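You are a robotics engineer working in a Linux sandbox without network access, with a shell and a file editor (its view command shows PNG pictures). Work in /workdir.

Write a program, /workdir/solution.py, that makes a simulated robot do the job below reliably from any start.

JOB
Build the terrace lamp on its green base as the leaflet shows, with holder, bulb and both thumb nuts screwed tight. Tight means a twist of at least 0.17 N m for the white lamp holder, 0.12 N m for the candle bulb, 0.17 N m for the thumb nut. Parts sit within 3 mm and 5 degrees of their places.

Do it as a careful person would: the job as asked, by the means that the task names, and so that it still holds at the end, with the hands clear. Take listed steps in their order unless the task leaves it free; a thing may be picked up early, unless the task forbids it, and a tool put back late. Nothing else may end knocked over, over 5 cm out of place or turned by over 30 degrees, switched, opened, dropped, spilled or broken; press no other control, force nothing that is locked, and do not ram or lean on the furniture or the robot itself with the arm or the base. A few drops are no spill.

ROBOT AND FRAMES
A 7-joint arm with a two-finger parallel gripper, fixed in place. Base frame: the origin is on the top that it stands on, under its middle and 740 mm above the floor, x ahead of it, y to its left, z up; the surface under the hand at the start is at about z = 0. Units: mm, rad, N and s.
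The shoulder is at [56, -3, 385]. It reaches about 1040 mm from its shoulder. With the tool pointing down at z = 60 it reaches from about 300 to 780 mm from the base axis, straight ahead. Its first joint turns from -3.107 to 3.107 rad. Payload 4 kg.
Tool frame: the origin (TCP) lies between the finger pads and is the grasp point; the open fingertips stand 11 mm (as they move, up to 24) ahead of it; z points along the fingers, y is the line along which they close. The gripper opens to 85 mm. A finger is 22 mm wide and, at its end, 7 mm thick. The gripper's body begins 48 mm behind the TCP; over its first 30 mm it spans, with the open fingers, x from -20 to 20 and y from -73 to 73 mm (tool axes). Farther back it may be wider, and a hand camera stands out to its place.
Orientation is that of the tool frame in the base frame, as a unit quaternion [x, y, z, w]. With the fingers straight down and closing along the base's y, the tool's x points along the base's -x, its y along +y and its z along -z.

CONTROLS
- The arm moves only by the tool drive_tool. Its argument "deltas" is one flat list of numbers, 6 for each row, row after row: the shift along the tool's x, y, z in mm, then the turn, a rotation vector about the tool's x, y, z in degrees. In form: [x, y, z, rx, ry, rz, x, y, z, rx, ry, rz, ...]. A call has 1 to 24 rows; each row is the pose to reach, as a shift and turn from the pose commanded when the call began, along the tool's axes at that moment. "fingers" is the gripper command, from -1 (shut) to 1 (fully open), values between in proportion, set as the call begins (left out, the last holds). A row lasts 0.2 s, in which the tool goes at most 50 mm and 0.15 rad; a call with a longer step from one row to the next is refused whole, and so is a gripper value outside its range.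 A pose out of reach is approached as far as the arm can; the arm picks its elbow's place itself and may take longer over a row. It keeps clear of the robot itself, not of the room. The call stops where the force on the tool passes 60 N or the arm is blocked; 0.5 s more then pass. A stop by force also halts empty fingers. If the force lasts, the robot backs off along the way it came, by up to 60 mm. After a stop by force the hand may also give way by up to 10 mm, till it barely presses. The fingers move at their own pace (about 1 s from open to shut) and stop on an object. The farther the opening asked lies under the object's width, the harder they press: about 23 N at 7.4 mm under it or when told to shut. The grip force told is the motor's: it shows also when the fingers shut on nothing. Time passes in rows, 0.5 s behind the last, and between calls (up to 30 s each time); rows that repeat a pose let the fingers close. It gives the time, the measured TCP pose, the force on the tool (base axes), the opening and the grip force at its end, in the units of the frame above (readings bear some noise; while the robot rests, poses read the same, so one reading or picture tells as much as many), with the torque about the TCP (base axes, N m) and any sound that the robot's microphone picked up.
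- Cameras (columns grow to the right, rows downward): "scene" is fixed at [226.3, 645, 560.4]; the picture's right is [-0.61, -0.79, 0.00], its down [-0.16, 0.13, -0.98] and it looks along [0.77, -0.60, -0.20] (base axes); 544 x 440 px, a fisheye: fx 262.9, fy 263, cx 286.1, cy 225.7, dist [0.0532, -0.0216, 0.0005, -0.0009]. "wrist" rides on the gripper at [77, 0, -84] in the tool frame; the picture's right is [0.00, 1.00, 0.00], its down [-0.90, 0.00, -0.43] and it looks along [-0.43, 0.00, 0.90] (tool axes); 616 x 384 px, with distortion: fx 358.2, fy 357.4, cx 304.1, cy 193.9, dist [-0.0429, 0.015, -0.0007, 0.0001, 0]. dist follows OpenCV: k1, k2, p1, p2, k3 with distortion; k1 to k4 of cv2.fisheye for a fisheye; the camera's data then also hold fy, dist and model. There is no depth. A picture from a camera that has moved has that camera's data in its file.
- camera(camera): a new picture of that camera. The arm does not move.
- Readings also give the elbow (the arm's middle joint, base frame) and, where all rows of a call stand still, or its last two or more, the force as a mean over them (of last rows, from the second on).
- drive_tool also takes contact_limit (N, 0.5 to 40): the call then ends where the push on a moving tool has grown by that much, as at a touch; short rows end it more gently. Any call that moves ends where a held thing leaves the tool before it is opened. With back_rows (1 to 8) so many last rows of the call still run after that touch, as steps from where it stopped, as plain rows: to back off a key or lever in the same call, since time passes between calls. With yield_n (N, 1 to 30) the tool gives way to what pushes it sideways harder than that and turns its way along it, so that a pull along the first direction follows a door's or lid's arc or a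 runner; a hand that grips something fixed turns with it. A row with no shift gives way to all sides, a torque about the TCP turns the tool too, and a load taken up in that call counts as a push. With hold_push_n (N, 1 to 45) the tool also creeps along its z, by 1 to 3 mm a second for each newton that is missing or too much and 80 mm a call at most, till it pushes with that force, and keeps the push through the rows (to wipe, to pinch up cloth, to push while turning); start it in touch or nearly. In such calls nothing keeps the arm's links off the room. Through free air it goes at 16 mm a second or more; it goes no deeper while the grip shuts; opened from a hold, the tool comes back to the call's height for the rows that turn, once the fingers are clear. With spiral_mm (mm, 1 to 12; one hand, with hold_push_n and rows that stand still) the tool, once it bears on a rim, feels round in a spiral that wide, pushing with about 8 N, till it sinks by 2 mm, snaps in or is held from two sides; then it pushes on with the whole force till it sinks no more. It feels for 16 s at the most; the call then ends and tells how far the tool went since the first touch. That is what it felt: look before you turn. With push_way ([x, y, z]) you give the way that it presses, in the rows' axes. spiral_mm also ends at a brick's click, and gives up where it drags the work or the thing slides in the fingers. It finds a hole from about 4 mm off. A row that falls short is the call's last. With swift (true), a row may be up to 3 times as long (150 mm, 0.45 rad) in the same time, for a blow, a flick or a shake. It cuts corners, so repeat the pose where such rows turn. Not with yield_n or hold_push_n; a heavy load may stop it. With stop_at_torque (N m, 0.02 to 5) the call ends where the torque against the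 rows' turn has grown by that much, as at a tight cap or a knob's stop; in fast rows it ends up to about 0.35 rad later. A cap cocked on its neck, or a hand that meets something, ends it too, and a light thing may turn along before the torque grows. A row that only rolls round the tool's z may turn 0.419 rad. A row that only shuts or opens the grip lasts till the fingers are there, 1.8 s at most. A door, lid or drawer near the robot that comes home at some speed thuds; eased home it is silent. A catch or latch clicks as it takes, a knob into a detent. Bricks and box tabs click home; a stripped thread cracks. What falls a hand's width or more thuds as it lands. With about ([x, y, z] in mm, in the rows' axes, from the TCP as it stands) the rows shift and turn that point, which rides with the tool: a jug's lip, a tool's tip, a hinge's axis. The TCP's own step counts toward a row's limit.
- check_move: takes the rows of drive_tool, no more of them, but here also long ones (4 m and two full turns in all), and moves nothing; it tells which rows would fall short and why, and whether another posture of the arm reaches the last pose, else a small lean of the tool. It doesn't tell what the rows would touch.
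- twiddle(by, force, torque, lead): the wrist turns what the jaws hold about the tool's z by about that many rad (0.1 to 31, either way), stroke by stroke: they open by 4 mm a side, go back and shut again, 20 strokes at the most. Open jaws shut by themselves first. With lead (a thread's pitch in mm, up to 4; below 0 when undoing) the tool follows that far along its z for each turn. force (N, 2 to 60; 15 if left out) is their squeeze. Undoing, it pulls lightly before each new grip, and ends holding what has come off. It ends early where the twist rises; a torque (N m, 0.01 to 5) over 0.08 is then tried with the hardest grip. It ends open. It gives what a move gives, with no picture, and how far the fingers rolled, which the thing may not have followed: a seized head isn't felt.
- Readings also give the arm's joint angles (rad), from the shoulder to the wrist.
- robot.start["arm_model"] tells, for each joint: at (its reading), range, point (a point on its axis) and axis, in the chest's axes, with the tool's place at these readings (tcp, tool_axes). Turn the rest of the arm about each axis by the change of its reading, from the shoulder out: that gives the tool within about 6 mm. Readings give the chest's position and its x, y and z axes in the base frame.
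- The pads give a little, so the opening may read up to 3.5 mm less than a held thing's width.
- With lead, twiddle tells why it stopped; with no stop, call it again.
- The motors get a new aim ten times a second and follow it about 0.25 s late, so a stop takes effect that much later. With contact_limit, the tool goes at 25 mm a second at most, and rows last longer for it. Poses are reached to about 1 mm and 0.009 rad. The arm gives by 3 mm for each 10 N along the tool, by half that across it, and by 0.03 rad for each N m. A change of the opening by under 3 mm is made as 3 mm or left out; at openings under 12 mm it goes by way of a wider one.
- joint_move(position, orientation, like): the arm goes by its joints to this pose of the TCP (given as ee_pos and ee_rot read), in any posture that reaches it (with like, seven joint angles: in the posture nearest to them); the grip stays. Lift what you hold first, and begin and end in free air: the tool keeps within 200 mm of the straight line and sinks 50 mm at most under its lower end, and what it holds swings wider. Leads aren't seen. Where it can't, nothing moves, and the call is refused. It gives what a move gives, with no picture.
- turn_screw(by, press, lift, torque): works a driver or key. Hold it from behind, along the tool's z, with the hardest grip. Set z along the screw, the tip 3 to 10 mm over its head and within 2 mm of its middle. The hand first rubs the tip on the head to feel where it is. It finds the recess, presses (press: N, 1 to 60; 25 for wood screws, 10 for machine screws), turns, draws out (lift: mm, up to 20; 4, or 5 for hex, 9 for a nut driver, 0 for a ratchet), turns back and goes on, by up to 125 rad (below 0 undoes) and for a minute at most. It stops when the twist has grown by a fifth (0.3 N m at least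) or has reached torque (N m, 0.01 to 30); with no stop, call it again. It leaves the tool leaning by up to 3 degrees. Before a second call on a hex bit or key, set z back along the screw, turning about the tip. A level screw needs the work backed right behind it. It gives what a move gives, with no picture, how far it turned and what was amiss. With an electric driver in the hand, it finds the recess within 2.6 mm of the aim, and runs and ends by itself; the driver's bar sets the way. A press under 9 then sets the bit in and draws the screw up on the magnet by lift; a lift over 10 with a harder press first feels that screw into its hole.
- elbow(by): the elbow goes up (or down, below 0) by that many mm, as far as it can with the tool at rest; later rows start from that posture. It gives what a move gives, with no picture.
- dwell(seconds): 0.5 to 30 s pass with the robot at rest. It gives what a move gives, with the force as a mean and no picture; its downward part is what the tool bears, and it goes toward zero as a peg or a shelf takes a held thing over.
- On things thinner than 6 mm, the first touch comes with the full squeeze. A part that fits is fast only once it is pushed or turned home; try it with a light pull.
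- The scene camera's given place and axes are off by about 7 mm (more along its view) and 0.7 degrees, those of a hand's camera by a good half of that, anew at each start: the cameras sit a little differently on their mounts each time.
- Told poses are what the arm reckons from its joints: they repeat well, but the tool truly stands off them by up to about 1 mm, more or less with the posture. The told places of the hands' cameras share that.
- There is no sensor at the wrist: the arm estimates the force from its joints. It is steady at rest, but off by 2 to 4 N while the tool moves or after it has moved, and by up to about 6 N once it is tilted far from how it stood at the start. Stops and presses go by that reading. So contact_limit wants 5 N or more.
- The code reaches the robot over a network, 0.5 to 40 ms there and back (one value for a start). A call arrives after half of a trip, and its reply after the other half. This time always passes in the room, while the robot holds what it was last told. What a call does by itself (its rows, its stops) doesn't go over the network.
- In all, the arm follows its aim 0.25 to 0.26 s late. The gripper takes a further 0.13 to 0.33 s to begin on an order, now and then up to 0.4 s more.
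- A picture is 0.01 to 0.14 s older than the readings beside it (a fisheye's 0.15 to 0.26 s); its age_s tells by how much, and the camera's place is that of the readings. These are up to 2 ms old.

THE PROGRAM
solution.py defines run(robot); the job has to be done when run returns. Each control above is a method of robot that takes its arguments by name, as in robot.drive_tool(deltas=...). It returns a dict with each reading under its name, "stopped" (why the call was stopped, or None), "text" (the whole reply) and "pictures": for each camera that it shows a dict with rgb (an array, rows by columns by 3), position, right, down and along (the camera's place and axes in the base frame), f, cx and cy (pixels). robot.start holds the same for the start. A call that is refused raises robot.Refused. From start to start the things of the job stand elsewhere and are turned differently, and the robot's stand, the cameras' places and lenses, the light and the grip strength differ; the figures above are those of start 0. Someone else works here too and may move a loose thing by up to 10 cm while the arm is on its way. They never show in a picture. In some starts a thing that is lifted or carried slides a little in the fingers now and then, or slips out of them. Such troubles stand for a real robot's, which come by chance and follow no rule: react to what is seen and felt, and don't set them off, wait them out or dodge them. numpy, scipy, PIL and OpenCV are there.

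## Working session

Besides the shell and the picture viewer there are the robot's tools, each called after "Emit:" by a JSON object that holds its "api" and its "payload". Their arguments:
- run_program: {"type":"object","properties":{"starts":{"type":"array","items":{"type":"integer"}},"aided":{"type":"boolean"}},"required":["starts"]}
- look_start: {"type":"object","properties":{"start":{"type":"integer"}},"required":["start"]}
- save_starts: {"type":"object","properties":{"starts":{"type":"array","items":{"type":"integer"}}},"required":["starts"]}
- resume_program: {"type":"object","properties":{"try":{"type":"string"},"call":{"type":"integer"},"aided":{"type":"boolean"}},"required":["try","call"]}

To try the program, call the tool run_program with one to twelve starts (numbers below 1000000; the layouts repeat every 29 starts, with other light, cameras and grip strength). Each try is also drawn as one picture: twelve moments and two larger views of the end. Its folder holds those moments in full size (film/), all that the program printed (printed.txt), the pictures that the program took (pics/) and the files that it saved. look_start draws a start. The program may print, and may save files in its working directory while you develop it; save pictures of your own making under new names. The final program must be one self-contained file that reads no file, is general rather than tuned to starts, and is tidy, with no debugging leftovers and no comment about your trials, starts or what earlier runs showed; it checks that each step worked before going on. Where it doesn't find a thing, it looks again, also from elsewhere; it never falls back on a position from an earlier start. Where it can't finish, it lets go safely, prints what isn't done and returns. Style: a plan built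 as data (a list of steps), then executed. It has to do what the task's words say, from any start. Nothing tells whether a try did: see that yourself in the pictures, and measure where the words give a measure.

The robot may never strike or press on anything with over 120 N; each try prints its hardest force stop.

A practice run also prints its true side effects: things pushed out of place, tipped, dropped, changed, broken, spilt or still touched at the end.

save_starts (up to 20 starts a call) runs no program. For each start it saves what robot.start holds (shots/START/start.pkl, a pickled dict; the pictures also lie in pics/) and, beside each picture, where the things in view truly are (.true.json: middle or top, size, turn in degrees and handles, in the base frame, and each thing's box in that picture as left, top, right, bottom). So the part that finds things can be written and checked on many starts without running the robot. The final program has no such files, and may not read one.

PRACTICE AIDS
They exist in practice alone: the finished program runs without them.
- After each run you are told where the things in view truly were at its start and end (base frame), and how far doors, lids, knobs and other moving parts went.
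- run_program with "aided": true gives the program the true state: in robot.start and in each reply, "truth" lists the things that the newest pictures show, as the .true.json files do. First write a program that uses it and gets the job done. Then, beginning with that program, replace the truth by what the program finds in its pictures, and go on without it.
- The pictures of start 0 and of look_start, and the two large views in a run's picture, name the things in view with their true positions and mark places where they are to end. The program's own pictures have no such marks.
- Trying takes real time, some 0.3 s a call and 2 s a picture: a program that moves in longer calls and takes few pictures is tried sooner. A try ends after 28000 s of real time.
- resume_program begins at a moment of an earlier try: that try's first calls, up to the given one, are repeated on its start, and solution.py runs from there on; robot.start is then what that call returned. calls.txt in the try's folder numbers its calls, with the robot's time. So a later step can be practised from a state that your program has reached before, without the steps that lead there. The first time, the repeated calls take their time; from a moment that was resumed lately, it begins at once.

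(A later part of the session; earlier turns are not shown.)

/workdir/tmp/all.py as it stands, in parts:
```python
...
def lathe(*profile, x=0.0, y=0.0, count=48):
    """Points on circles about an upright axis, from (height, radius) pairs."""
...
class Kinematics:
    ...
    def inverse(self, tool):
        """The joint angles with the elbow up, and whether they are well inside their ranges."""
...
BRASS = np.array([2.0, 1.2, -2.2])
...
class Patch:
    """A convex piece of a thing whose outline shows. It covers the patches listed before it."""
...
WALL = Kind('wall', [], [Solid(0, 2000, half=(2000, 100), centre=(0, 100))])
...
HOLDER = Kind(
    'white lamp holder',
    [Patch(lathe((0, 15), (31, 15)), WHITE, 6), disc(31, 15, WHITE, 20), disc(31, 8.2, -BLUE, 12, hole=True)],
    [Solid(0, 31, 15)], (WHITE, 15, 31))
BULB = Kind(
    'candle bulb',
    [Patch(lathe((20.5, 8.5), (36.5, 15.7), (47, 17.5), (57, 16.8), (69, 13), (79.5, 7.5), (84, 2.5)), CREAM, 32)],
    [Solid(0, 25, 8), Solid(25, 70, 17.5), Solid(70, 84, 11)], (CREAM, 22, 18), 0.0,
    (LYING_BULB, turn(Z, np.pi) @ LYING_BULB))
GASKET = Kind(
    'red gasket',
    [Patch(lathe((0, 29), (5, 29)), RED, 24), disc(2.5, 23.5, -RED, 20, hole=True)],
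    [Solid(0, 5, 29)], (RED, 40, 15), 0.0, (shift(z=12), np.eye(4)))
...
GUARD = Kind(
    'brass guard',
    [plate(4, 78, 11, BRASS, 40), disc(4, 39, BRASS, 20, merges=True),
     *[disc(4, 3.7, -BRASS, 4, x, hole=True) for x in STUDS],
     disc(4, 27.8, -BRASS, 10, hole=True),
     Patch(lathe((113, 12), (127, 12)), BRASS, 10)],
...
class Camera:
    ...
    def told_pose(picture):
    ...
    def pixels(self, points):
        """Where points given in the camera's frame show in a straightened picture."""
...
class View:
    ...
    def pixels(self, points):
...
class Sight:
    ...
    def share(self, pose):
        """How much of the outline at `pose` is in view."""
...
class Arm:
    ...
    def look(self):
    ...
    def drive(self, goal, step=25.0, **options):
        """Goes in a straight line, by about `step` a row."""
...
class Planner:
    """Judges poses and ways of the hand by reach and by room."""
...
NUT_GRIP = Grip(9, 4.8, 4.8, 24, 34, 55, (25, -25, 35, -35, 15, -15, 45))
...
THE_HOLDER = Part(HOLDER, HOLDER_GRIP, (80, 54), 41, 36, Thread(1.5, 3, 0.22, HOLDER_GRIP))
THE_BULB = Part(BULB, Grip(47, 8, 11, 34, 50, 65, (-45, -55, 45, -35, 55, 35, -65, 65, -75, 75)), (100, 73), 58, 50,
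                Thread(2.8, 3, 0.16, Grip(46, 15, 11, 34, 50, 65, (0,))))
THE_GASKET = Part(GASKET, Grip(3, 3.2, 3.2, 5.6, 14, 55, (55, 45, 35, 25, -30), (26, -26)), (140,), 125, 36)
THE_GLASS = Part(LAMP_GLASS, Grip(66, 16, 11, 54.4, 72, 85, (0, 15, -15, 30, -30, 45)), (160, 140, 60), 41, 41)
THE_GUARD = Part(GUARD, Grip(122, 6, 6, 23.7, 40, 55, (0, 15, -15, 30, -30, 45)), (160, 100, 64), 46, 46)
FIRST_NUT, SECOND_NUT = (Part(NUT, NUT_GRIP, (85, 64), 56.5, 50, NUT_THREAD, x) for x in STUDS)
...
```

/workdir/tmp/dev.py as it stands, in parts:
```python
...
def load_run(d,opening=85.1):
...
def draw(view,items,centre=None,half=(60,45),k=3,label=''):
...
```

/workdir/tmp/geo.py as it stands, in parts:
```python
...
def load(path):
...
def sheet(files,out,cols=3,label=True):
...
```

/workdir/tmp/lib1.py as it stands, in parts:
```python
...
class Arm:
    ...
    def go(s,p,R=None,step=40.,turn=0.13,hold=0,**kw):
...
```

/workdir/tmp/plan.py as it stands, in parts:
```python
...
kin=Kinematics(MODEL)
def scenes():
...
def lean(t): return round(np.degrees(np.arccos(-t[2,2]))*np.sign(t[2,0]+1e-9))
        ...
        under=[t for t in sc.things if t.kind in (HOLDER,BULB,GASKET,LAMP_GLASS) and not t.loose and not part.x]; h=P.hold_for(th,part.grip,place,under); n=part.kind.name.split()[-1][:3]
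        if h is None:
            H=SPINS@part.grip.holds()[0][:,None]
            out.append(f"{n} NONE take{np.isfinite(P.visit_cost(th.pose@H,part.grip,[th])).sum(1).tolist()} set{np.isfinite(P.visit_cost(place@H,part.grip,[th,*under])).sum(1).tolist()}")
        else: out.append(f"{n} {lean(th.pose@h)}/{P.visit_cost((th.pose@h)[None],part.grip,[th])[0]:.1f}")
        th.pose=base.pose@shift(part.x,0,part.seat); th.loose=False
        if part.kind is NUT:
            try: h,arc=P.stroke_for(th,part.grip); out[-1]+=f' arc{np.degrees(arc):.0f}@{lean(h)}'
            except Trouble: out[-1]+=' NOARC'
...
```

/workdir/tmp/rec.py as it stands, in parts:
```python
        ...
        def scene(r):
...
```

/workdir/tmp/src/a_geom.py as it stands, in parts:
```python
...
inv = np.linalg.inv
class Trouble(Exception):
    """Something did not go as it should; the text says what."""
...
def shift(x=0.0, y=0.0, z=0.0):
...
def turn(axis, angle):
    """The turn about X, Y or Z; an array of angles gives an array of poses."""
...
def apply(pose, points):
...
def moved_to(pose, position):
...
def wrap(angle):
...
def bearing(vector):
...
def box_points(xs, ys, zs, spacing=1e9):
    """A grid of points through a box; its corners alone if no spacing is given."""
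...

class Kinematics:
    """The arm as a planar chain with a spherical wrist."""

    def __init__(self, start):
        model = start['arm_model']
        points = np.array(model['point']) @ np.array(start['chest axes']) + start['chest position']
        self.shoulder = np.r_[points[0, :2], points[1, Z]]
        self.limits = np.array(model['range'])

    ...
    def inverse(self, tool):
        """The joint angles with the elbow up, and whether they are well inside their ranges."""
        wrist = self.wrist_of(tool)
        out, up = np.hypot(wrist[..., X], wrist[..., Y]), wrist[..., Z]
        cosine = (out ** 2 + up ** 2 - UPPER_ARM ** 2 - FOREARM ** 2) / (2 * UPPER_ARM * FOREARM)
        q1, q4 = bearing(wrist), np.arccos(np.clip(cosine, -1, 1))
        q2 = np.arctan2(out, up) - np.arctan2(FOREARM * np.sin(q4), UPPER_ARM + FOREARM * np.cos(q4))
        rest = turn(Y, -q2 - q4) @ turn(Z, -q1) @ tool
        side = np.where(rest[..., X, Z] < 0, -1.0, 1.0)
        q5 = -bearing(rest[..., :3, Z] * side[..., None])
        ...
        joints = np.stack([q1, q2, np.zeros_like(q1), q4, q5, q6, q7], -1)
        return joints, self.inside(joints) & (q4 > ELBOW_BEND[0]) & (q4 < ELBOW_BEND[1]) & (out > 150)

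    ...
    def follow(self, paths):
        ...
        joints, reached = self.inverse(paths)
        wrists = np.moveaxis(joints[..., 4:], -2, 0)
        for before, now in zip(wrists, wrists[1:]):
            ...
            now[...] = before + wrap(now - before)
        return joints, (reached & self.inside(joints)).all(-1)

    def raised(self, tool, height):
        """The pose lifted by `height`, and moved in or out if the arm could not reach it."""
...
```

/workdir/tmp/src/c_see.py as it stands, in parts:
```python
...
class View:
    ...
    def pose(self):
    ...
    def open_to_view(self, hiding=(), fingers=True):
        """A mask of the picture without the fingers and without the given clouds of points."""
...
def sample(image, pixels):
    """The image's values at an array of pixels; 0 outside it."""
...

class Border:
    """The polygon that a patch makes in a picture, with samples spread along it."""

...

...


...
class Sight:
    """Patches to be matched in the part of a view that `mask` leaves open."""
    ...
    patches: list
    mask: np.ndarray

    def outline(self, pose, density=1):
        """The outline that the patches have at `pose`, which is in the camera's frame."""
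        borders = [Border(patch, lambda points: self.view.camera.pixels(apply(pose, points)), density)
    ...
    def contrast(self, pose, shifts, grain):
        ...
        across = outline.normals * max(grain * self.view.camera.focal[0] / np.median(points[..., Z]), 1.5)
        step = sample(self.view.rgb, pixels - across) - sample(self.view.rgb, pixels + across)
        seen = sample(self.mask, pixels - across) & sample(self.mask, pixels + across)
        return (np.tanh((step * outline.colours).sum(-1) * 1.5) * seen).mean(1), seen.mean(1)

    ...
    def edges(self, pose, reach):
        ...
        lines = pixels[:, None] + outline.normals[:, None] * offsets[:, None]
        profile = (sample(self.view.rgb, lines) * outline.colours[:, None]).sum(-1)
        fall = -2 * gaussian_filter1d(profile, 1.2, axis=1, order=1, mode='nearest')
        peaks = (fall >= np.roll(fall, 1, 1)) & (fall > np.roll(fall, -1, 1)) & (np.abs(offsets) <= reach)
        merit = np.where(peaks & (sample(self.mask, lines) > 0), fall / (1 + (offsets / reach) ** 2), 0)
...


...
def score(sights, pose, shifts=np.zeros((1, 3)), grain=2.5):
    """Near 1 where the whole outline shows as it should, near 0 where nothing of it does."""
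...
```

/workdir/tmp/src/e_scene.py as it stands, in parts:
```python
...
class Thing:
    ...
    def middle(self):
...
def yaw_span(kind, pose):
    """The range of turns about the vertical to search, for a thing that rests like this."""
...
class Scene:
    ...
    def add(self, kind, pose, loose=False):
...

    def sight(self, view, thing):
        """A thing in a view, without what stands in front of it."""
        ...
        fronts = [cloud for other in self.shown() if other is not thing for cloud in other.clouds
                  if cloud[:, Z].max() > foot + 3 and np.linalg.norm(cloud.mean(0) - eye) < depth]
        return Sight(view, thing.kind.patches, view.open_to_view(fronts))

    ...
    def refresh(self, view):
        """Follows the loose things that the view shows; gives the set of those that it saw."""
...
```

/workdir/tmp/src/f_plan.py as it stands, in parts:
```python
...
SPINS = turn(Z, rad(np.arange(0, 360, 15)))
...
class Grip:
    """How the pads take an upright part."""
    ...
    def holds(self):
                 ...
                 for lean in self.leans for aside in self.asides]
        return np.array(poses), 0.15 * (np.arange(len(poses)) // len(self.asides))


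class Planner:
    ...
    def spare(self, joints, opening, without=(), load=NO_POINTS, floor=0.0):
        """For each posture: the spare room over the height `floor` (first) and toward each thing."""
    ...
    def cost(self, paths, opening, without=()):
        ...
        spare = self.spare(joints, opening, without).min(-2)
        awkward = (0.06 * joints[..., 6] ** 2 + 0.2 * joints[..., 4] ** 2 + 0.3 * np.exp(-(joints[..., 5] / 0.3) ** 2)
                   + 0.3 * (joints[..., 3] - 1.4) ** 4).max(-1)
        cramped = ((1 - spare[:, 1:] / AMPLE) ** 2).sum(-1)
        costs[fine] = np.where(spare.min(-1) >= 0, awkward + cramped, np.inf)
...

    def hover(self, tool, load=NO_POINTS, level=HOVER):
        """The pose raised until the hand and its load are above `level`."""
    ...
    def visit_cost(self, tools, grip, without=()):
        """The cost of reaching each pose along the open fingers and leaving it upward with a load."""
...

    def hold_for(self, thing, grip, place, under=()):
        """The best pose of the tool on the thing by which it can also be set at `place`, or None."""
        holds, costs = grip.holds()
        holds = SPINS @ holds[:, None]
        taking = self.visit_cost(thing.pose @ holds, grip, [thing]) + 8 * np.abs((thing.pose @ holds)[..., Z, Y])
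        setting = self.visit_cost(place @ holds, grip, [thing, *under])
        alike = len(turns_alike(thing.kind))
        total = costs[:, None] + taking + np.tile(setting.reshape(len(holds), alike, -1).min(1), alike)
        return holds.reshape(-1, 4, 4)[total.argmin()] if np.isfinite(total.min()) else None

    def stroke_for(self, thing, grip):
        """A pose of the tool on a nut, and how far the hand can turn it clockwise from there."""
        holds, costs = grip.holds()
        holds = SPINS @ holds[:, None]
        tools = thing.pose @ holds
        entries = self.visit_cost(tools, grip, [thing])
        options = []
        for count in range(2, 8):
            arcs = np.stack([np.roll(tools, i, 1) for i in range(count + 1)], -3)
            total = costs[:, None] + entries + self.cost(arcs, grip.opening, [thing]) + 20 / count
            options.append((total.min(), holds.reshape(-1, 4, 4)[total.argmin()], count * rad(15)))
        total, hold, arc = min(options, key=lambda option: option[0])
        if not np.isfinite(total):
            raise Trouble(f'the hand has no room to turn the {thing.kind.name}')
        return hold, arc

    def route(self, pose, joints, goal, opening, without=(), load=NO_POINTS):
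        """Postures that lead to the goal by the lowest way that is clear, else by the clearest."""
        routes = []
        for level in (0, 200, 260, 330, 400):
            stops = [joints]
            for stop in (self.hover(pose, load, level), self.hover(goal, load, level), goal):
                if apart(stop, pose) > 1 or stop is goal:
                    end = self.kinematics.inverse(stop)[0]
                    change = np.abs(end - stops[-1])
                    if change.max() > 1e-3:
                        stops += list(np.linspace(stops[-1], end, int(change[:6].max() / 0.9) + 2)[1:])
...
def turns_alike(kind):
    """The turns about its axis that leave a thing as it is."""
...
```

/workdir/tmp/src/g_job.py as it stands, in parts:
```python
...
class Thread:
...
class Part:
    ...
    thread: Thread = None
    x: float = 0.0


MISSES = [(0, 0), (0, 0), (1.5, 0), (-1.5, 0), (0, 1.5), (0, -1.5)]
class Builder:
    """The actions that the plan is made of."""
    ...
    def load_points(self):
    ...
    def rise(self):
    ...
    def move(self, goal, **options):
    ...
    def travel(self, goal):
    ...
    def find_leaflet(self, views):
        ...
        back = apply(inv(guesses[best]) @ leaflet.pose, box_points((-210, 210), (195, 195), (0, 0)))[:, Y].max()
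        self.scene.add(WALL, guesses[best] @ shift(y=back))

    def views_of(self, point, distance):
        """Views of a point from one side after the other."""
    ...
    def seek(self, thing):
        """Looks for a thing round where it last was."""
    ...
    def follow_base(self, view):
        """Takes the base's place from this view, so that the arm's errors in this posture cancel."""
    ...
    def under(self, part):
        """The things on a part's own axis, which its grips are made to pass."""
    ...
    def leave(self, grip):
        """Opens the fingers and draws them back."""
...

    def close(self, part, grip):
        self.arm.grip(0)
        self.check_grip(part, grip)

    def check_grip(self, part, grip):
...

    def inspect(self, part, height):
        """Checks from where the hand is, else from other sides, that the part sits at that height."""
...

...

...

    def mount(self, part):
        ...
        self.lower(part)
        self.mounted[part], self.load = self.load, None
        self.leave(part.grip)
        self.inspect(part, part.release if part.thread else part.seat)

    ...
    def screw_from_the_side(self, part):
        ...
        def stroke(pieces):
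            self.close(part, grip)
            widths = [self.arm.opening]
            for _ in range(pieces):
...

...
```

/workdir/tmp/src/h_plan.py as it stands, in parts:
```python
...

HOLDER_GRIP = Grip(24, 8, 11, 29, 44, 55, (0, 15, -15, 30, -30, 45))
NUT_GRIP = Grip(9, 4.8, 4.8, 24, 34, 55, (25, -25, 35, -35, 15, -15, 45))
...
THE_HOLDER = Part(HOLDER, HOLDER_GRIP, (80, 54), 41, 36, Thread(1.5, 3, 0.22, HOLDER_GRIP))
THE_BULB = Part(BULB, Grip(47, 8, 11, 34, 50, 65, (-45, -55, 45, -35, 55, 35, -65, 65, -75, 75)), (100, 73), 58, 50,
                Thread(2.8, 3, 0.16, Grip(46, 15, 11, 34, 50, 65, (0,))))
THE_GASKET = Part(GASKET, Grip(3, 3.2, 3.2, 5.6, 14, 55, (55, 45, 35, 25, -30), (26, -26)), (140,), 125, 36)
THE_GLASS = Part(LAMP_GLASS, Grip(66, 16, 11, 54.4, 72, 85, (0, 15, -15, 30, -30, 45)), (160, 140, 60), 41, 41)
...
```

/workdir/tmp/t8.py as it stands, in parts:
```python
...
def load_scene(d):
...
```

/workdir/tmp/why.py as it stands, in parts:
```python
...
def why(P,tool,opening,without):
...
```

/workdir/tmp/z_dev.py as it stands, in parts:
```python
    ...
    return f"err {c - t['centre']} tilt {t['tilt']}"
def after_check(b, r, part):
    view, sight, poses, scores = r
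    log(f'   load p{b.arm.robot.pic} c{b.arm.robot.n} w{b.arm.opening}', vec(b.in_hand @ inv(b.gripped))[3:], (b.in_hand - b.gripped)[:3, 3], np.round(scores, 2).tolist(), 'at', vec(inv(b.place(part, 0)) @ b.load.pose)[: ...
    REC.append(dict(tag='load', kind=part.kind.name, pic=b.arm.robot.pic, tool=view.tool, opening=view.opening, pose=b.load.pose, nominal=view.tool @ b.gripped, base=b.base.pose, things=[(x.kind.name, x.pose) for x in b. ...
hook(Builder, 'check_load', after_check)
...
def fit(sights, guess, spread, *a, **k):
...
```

View /workdir/tmp/a.png

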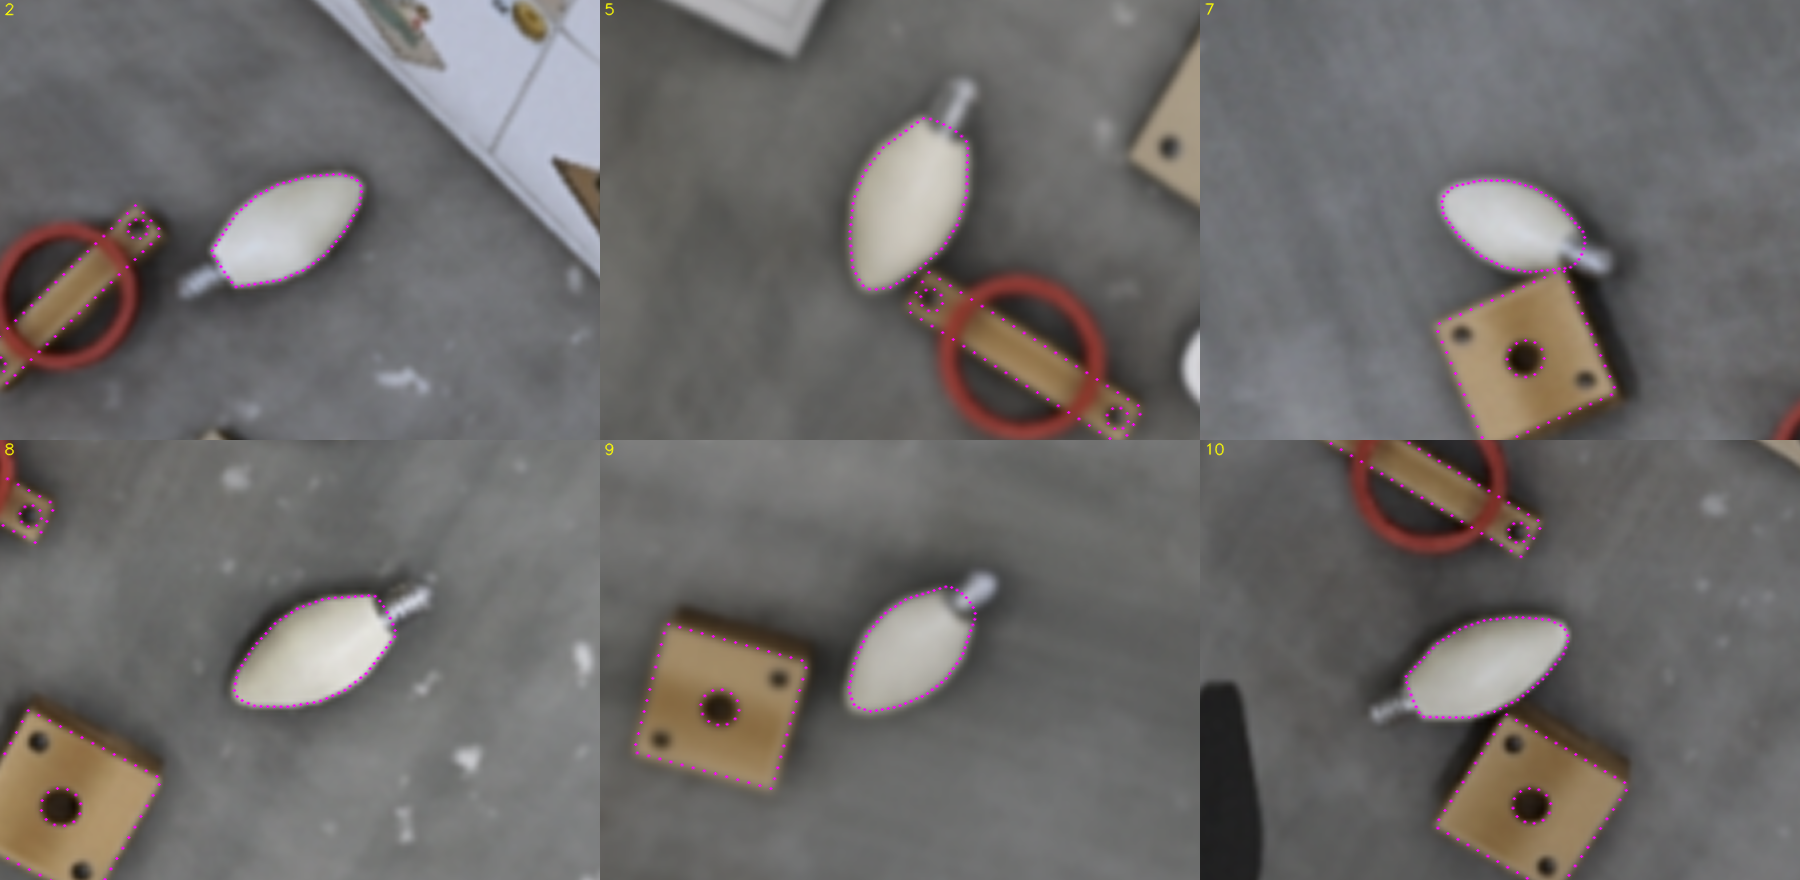

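```bash
cd /workdir/tmp/src && python - <<'EOF'
s=open('a_geom.py').read()
old=s[s.index("        side = np.where(rest"):s.index("        return joints, self.inside")]
new='''        q5, q6 = -bearing(rest[..., :3, Z]), np.arccos(np.clip(rest[..., Z, Z], -1, 1))
        q7 = np.pi - bearing((turn(Y, -q6) @ turn(Z, q5) @ rest)[..., :3, X])
        joints = wrap(np.stack([q1, q2, np.zeros_like(q1), q4, q5, q6, q7], -1))
        other = wrap(flipped(joints))
        joints = np.where((twist(other) < twist(joints))[..., None], other, joints)
'''
s=s.replace(old,new)
s=s.replace('''class Kinematics:''','''def flipped(joints):
    """The other posture of the wrist that gives the same pose."""
    return joints * (1, 1, 1, 1, 1, -1, 1) + (0, 0, 0, 0, np.pi, 0, np.pi)


def twist(joints):
    """How far the wrist is wound up."""
    return joints[..., 4] ** 2 + 0.5 * joints[..., 6] ** 2


class Kinematics:''')
old=s[s.index("        wrists = np.moveaxis"):s.index("        return joints, (reached")]
new='''        postures = np.moveaxis(joints, -2, 0)
        for before, now in zip(postures, postures[1:]):
            nearer = np.where(np.cos(now - before)[..., 4:5] < 0, flipped(now), now)
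            now[...] = before + wrap(nearer - before)
'''
s=s.replace(old,new)
open('a_geom.py','w').write(s)

s=open('f_plan.py').read()
old=s[s.index("        awkward = ("):s.index("        cramped = ")]
new='''        awkward = (0.15 * twist(joints) + 0.3 * np.exp(-(joints[..., 5] / 0.3) ** 2)
                   + 0.3 * (joints[..., 3] - 1.4) ** 4 + 8 * np.abs(paths[fine][..., Z, Y])).max(-1)
'''
s=s.replace(old,new)
s=s.replace(" + 8 * np.abs((thing.pose @ holds)[..., Z, Y])","")
s=s.replace("0.15 * (np.arange(len(poses))","0.2 * (np.arange(len(poses))")
old=s[s.index("    def hold_for("):s.index("    def stroke_for(")]
new='''    def hold_for(self, thing, grip, place, under=()):
        """The best pose of the tool on the thing by which it can also be set at `place`, or None."""
        holds, costs = grip.holds()
        holds = SPINS @ holds[:, None]
        taking = self.visit_cost(thing.pose @ holds, grip, [thing])
        if np.isinf(taking.min()):
            return None
        setting = self.visit_cost(place @ holds, grip, [thing, *under])
        alike = len(turns_alike(thing.kind))
        total = costs[:, None] + taking + np.tile(setting.reshape(len(holds), alike, -1).min(1), alike)
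        return holds.reshape(-1, 4, 4)[total.argmin()] if np.isfinite(total.min()) else None

    def free_places(self, thing, spots):
        """Poses in which the thing could rest on the spots with room round it, the roomiest spots first."""
        lowest = apply(thing.pose, thing.kind.hull)[:, Z].min()
        level = shift(*-thing.middle[:2], -lowest if lowest > 5 else 0) @ thing.pose
        turns = SPINS[::3] if yaw_span(thing.kind, level) else SPINS[:1]
        reach = np.linalg.norm(apply(level, thing.kind.hull)[:, :2], axis=1).max()
        rooms = np.array([[self.scene.spare(spot[None] + (0, 0, 5), reach + room, [thing]).min() > 0
                           for room in (15, 35, 60, 90)] for spot in spots]).sum(1)
        return [shift(*spots[i]) @ spin @ level for i in np.argsort(-rooms, kind='stable')[:4] if rooms[i] for spin in turns]

    def relay_for(self, thing, part, spots, place, under):
        """A grip, a hold and a place on the table from which the thing can be taken to `place`."""
        places, start = self.free_places(thing, spots), thing.pose
        for stop in places:
            thing.pose = stop
            onward = self.hold_for(thing, part.grip, place, under)
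            thing.pose = start
            for grip in (part.grip, *part.other_grips) if onward is not None else ():
                hold = self.hold_for(thing, grip, stop)
                if hold is not None:
                    return grip, hold, stop
        raise Trouble(f'the hand has no room to take the {thing.kind.name}')

'''
s=s.replace(old,new)
open('f_plan.py','w').write(s)

s=open('c_see.py').read()
s=s.replace('''    mask: np.ndarray

    def outline''','''    mask: np.ndarray
    any_colour: bool = False    # for a thing in the hand's shadow, or before an unknown ground

    def outline''')
s=s.replace('''        step = sample(self.view.rgb, pixels - across) - sample(self.view.rgb, pixels + across)
''','''        inside, outside = sample(self.view.rgb, pixels - across), sample(self.view.rgb, pixels + across)
        step = difference(inside - outside, inside + outside) if self.any_colour else ((inside - outside) * outline.colours).sum(-1)
''')
s=s.replace("np.tanh((step * outline.colours).sum(-1) * 1.5)","np.tanh(step * 1.5)")
s=s.replace('''        profile = (sample(self.view.rgb, lines) * outline.colours[:, None]).sum(-1)
        fall = -2 * gaussian_filter1d(profile, 1.2, axis=1, order=1, mode='nearest')
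''','''        profile = sample(self.view.rgb, lines)
        fall = -2 * gaussian_filter1d(profile, 1.2, axis=1, order=1, mode='nearest')
        if self.any_colour:
            fall = difference(fall, 2 * gaussian_filter1d(profile, 10, axis=1, mode='nearest'))
        else:
            fall = (fall * outline.colours[:, None]).sum(-1)
''')
s=s.replace('''class Border:''','''def difference(step, total):
    """How much two colours differ, from their difference and their sum; hue counts more than brightness."""
    grey = step.mean(-1)
    return np.sqrt(4 * grey ** 2 + 16 * ((step - grey[..., None]) ** 2).sum(-1)) / (0.4 * total.mean(-1) + 0.2)


class Border:''')
open('c_see.py','w').write(s)

s=open('e_scene.py').read()
s=s.replace("    def sight(self, view, thing):","    def sight(self, view, thing, any_colour=False):")
s=s.replace("return Sight(view, thing.kind.patches, view.open_to_view(fronts))","return Sight(view, thing.kind.patches, view.open_to_view(fronts), any_colour)")
s=s.replace("if cloud[:, Z].max() > foot + 3 and np.linalg.norm(cloud.mean(0) - eye) < depth]","if cloud[:, Z].max() > foot + 3 and np.linalg.norm(cloud.mean(0) - eye) < depth\n                  and apply(inv(view.pose), cloud)[:, Z].max() > 15]")
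open('e_scene.py','w').write(s)

s=open('g_job.py').read()
s=s.replace("    x: float = 0.0\n","    x: float = 0.0\n    other_grips: tuple = ()     # for moving it to a free spot, where it can't be taken for mounting\n")
old=s[s.index("    def close(self"):s.index("    def inspect(self")]
new='''    def check_grip(self, thing, grip):
        if abs(self.arm.opening - grip.width) > 3:
            raise Trouble(f'the {thing.kind.name} is not in the fingers')

    def lift(self, thing, hold, grip):
        self.reach(thing, hold, grip)
        self.arm.grip(0)
        self.check_grip(thing, grip)
        self.load, self.load_grip, self.in_hand, thing.loose = thing, grip, inv(hold), False
        self.gripped = self.in_hand
        self.check_load()
        self.move(shift(z=20) @ self.arm.pose, step=7)
        self.rise()

    def spots(self):
        """Places on the table in front of the base."""
        return apply(self.front, box_points((-210, 210), (-130, -220), (0, 0), spacing=35))

    def take(self, part):
        """Takes a part so that it can be mounted, by way of a free spot if need be."""
        for thing in [thing for thing in self.scene.things if thing.lost]:
            self.seek(thing)
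        things = [thing for thing in self.scene.things if thing.loose and thing.kind is part.kind]
        if not things:
            raise Trouble(f'no {part.kind.name} is to be seen')
        thing, place = things[0], self.place(part, part.release)
        hold = self.planner.hold_for(thing, part.grip, place, self.under(part))
        if hold is None:
            grip, hold, stop = self.planner.relay_for(thing, part, self.spots(), place, self.under(part))
            self.lift(thing, hold, grip)
            self.lay_down(stop)
            return self.take(part)
        self.lift(thing, hold, part.grip)

    def check_load(self):
        """Sees how the part sits in the fingers and where the base is."""
        view = self.arm.look()
        self.check_grip(self.load, self.load_grip)
        self.load.pose = view.tool @ self.in_hand
        sight, axes = self.scene.sight(view, self.load, any_colour=True), view.tool @ turn(X, np.pi / 2)
        spread = [1, 1, 0.3, 0.01, 0.01, 0.015]
        poses = [fit([sight], guess, spread, (6, 4, 3, 2, 2), axes) for guess in (view.tool @ self.gripped,)]
        scores = [score([sight], pose, grain=0.5)[0] for pose in poses]
        self.load.pose = poses[0]
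        self.in_hand = inv(view.tool) @ self.load.pose
        self.follow_base(view)
        return view, sight, poses, scores

    def carry_over(self, place, under=(), height=0.0):
        """Carries the load to above a place; gives the turn about its axis with which it is to be set there."""
        spins = turns_alike(self.load.kind)
        tools = place @ spins @ inv(self.in_hand)
        best = self.planner.visit_cost(tools, self.load_grip, [self.load, *under]).argmin()
        self.travel(self.planner.hover(self.kinematics.raised(tools[best], height), self.load_points()))
        self.check_load()
        return spins[best]

    def let_go(self):
        self.load.pose, self.load = self.arm.pose @ self.in_hand, None
        self.leave(self.load_grip)

    def lay_down(self, place):
        """Puts the load on the table."""
        place = place @ self.carry_over(place)
        self.move(shift(z=15) @ place @ inv(self.in_hand), step=8, contact_limit=8)
        self.arm.drive(shift(z=-2) @ place @ inv(self.in_hand), step=0.8, contact_limit=5)
        self.load.loose = True
        self.let_go()
        self.scene.refresh(self.arm.look())
        self.rise()

    def lower(self, part):
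        """Brings the part in the hand down to where it is to be let go."""
        def tool_at(height, miss=(0, 0)):
            return self.place(part, height) @ shift(*miss) @ spin @ inv(self.in_hand)

        spin = self.carry_over(self.place(part, part.release), self.under(part), part.looks[0] - part.release)
        looks = part.looks
        for miss in MISSES:
            for height in looks:
                self.move(tool_at(height), step=8, contact_limit=8)
                self.check_load()
            self.move(tool_at(looks[-1], miss))
            self.arm.drive(tool_at(part.release - 3, miss), step=0.8, contact_limit=6)
            self.check_load()
            if self.load.pose[Z, 3] < part.release + 1.5:
                return
            looks = looks[-1:]
        raise Trouble(f'the {part.kind.name} does not go down to its place')

'''
s=s.replace(old,new)
s=s.replace('''        self.mounted[part], self.load = self.load, None
        self.leave(part.grip)
''','''        self.mounted[part] = self.load
        self.let_go()
''')
s=s.replace("            self.close(part, grip)\n","            self.arm.grip(0)\n            self.check_grip(thing, grip)\n")
s=s.replace("        self.scene.add(WALL, guesses[best] @ shift(y=back))\n","        self.scene.add(WALL, guesses[best] @ shift(y=back))\n        self.front = moved_to(guesses[best], self.base.pose[:3, 3])\n")
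open('g_job.py','w').write(s)

s=open('h_plan.py').read()
s=s.replace("Grip(47, 8, 11, 34, 50, 65,","Grip(47, 8, 11, 34.5, 46, 65,").replace("(-45, -55, 45, -35, 55, 35, -65, 65, -75, 75)","(-45, -55, -65, -35, -75, 65, 75)")
s=s.replace("Thread(2.8, 3, 0.16, Grip(46, 15, 11, 34, 50, 65, (0,))))","Thread(2.8, 3, 0.16, Grip(46, 15, 11, 34.5, 50, 65, (0,))),\n                other_grips=(Grip(47, 8, 11, 34.5, 44, 55, ACROSS), Grip(56, 8, 11, 33.5, 42, 55, ACROSS),\n                             Grip(8, 4, 11, 13.5, 22, 55, ACROSS)))")
s=s.replace("HOLDER_GRIP = ","ACROSS = (-100, 100, -85, 85, -115, 115, -130, 130)\nHOLDER_GRIP = ",1)
s=s.replace("(55, 45, 35, 25, -30)","(40, 50, 30, 58, -30)")
open('h_plan.py','w').write(s)

s=open('../z_dev.py').read()
s=s.replace("def after_check(b, r, part):","def after_check(b, r):").replace("inv(b.place(part, 0))","inv(b.base.pose)").replace("kind=part.kind.name","kind=b.load.kind.name")
open('../z_dev.py','w').write(s)
s=open('../plan.py').read()
s=s.replace('''        if h is None:
''','''        if h is None:
            b=Builder.__new__(Builder); w=[t for t in sc.things if t.kind is WALL][0]; b.front=moved_to(w.pose,base.pose[:3,3])
            try:
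                g,h1,stop=P.relay_for(th,part,b.spots(),place,under); n+=f' RELAY h{g.height}@{lean(th.pose@h1)}'; th.pose=stop; h=P.hold_for(th,part.grip,place,under)
            except Trouble: pass
        if h is None:
''')
open('../plan.py','w').write(s)
EOF
cd ..; python plan.py; ./build.sh tmp/z_dev.py
```

```text
0 hol 0/0.0 | bul 57/0.2 | gas 40/1.0 | gla 0/0.1 | gua 0/0.3 | nut -25/0.0 arc90@35 | nut -25/0.0 arc60@-25 10
1 hol 0/0.1 | bul 56/0.7 | gas 40/1.0 | gla 0/0.2 | gua 0/0.4 | nut -25/0.0 arc60@-15 | nut -25/0.0 arc75@35 10
2 hol 30/0.1 | bul RELAY h47@1 56/0.6 | gas -30/0.7 | gla -15/0.1 | gua 0/0.4 | nut -25/0.1 arc60@25 | nut -25/0.0 arc90@-35 11
3 hol 0/0.0 | bul 56/0.6 | gas -30/0.5 | gla 0/0.0 | gua 15/0.3 | nut -25/0.0 arc90@35 | nut -25/0.3 arc60@-25 10
4 hol 0/0.0 | bul 56/0.8 | gas -30/0.6 | gla 0/0.1 | gua 15/0.3 | nut -25/0.1 arc90@-35 | nut 25/0.3 NOARC 9
5 hol 0/0.1 | bul RELAY h47@-29 -36/0.5 | gas -30/0.6 | gla 0/0.3 | gua 0/0.3 | nut -25/0.1 arc90@35 | nut 25/0.0 arc60@-15 12
6 hol 0/0.4 | bul 46/0.7 | gas -30/0.6 | gla 0/0.1 | gua 30/0.0 | nut -25/0.0 arc90@35 | nut -25/0.2 arc60@-15 9
7 hol 0/0.0 | bul RELAY h8@-31 46/0.6 | gas -30/0.7 | gla -15/0.2 | gua -15/0.2 | nut -25/0.3 arc90@-35 | nut -25/0.0 arc30@-25 10
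8 hol 0/0.0 | bul 47/0.8 | gas -30/0.5 | gla 0/0.1 | gua 0/0.3 | nut -25/0.0 arc60@-15 | nut 25/0.1 arc90@35 9
9 hol 0/0.5 | bul RELAY h47@2 57/0.5 | gas -30/0.6 | gla 0/0.0 | gua 15/0.1 | nut -25/0.2 arc60@25 | nut -25/0.0 arc90@-35 11
10 hol 0/0.0 | bul RELAY h8@-17 27/0.6 | gas -30/0.4 | gla 0/0.0 | gua 15/0.3 | nut -25/0.0 arc60@-25 | nut -25/0.0 arc60@25 12
11 hol 0/0.0 | bul 27/0.6 | gas 40/1.0 | gla 0/0.0 | gua 0/0.3 | nut -25/0.5 arc60@-15 | nut -25/0.0 arc60@-25 9
1378 solution.py
```

```bash
cd /workdir/tmp; cat > t10.py <<'EOF'
from plan import *
from why import why
D=scenes()
S,sc=load_scene(D[4]); P=Planner(kin,sc); base=sc.things[1]
for part in (THE_HOLDER,THE_BULB,THE_GASKET,THE_GLASS,THE_GUARD,FIRST_NUT,SECOND_NUT):
    th=[t for t in sc.things if t.loose and t.kind is part.kind][0]
    if part is THE_GASKET:
        H=SPINS@part.grip.holds()[0][:,None]; print(P.visit_cost(th.pose@H,part.grip,[th]).min(1),P.visit_cost(base.pose@shift(z=125)@H,part.grip,[t for t in sc.things if t.kind in (HOLDER,BULB,GASKET)]).min(1))
    th.pose=base.pose@shift(part.x,0,part.seat); th.loose=False
print(th.pose[:3,3]); g=NUT_GRIP; H=g.holds()[0]
for k in (0,1,4,5):
    T=th.pose@SPINS@H[k]; E=P.visit_cost(T,g,[th])
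    for i in range(24):
        w=why(P,T[i],g.opening,[th])
        if 'guard' not in w: print(lean(T[i]),i,kin.inverse(T[i])[0].round(1),w,E[i].round(1))
EOF
python t10.py
```

```text
[1.29 1.24 1.46 1.95 1.26 1.24 1.54 1.48 0.57 0.63] [0.53 0.53 0.56 0.56 0.48 0.48 0.57 0.57 0.01 0.01]
[424.12 119.51  50.32]
25 10 [ 0.6  0.8  0.   2.3 -1.2 -0.4  0. ]  2.0
25 11 [ 0.6  0.8  0.   2.4 -0.7 -0.5 -0.1]  1.9
25 12 [ 0.5  0.8  0.   2.5 -0.4 -0.6 -0.1] IK[ 0.5  0.8  0.   2.5 -0.4 -0.6 -0.1] inf
25 13 [ 0.3  0.8  0.   2.5 -0.1 -0.6 -0. ] IK[ 0.3  0.8  0.   2.5 -0.1 -0.6 -0. ] inf
25 14 [ 0.2  0.8  0.   2.5  0.2 -0.6  0.1] IK[ 0.2  0.8  0.   2.5  0.2 -0.6  0.1] inf
-25 0 [ 0.5  0.8  0.   2.5 -0.4 -0.6  3. ] IK[ 0.5  0.8  0.   2.5 -0.4 -0.6  3. ] inf
-25 1 [ 0.3  0.8  0.   2.5 -0.1 -0.6  3.1] IK[ 0.3  0.8  0.   2.5 -0.1 -0.6  3.1] inf
-25 2 [ 0.2  0.8  0.   2.5  0.2 -0.6 -3. ] IK[ 0.2  0.8  0.   2.5  0.2 -0.6 -3. ] inf
-25 22 [0.6 0.8 0.  2.3 1.9 0.4 0. ]  1.8
-25 23 [ 0.6  0.8  0.   2.4 -0.7 -0.5  3. ] IK[ 0.6  0.8  0.   2.4 -0.7 -0.5  3. ] inf
15 10 [ 0.5  0.8  0.   2.2 -1.6 -0.2  0.6]  2.3
15 14 [ 0.3  0.8  0.   2.3  0.3 -0.2 -0.1]  inf
-15 0 [ 0.4  0.8  0.   2.3 -0.5 -0.2 -3. ] IK[ 0.4  0.8  0.   2.3 -0.5 -0.2 -3. ] inf
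-15 1 [ 0.3  0.8  0.   2.3 -0.1 -0.2 -3.1] IK[ 0.3  0.8  0.   2.3 -0.1 -0.2 -3.1] inf
-15 2 [ 0.3  0.8  0.   2.3  0.3 -0.2  3.1] IK[ 0.3  0.8  0.   2.3  0.3 -0.2  3.1] inf
-15 22 [0.5 0.8 0.  2.2 1.5 0.2 0.6]  1.7
-15 23 [0.5 0.8 0.  2.3 2.1 0.2 0.3]  1.9
```

```bash
cd /workdir/tmp; cat > t11.py <<'EOF'
from plan import *
ims=[]
for d in sorted(glob.glob('/workdir/runs/036*'))[:4]:
    cam,views,fs=load_run(d); S,sc=load_scene(d); cam.told_mount=S['told']; cam.mount=S['mount']
    for v,f in zip(views,fs): v.tool=cam.told_pose(geo.load(f))@inv(cam.told_mount)
    th=[t for t in sc.things if t.kind is GUARD][0]
    def q(v):
        p=v.pixels(apply(th.pose,GUARD.hull)); 
        if p.min()<0 or p[:,0].max()>616 or p[:,1].max()>384: return 0
        a=v.pixels(apply(th.pose,np.array([[0,0,0],[0,0,127.]]))); return np.linalg.norm(a[0]-a[1])*Sight(v,GUARD.patches,v.open_to_view()).share(th.pose)
    v=max(views,key=q)
    cage=[Patch(lathe((4,33.5),(95,33.5),(105,27),(113,12)),BRASS,40)]
    ims.append(draw(v,[(GUARD.patches,th.pose),(cage,th.pose)],th.pose[:3,3]+(0,0,60),(110,90),4,d[-6:]))
geo.sheet(ims,'/workdir/tmp/a.png',2)
EOF
python t11.py
```

```text
(no output)
```

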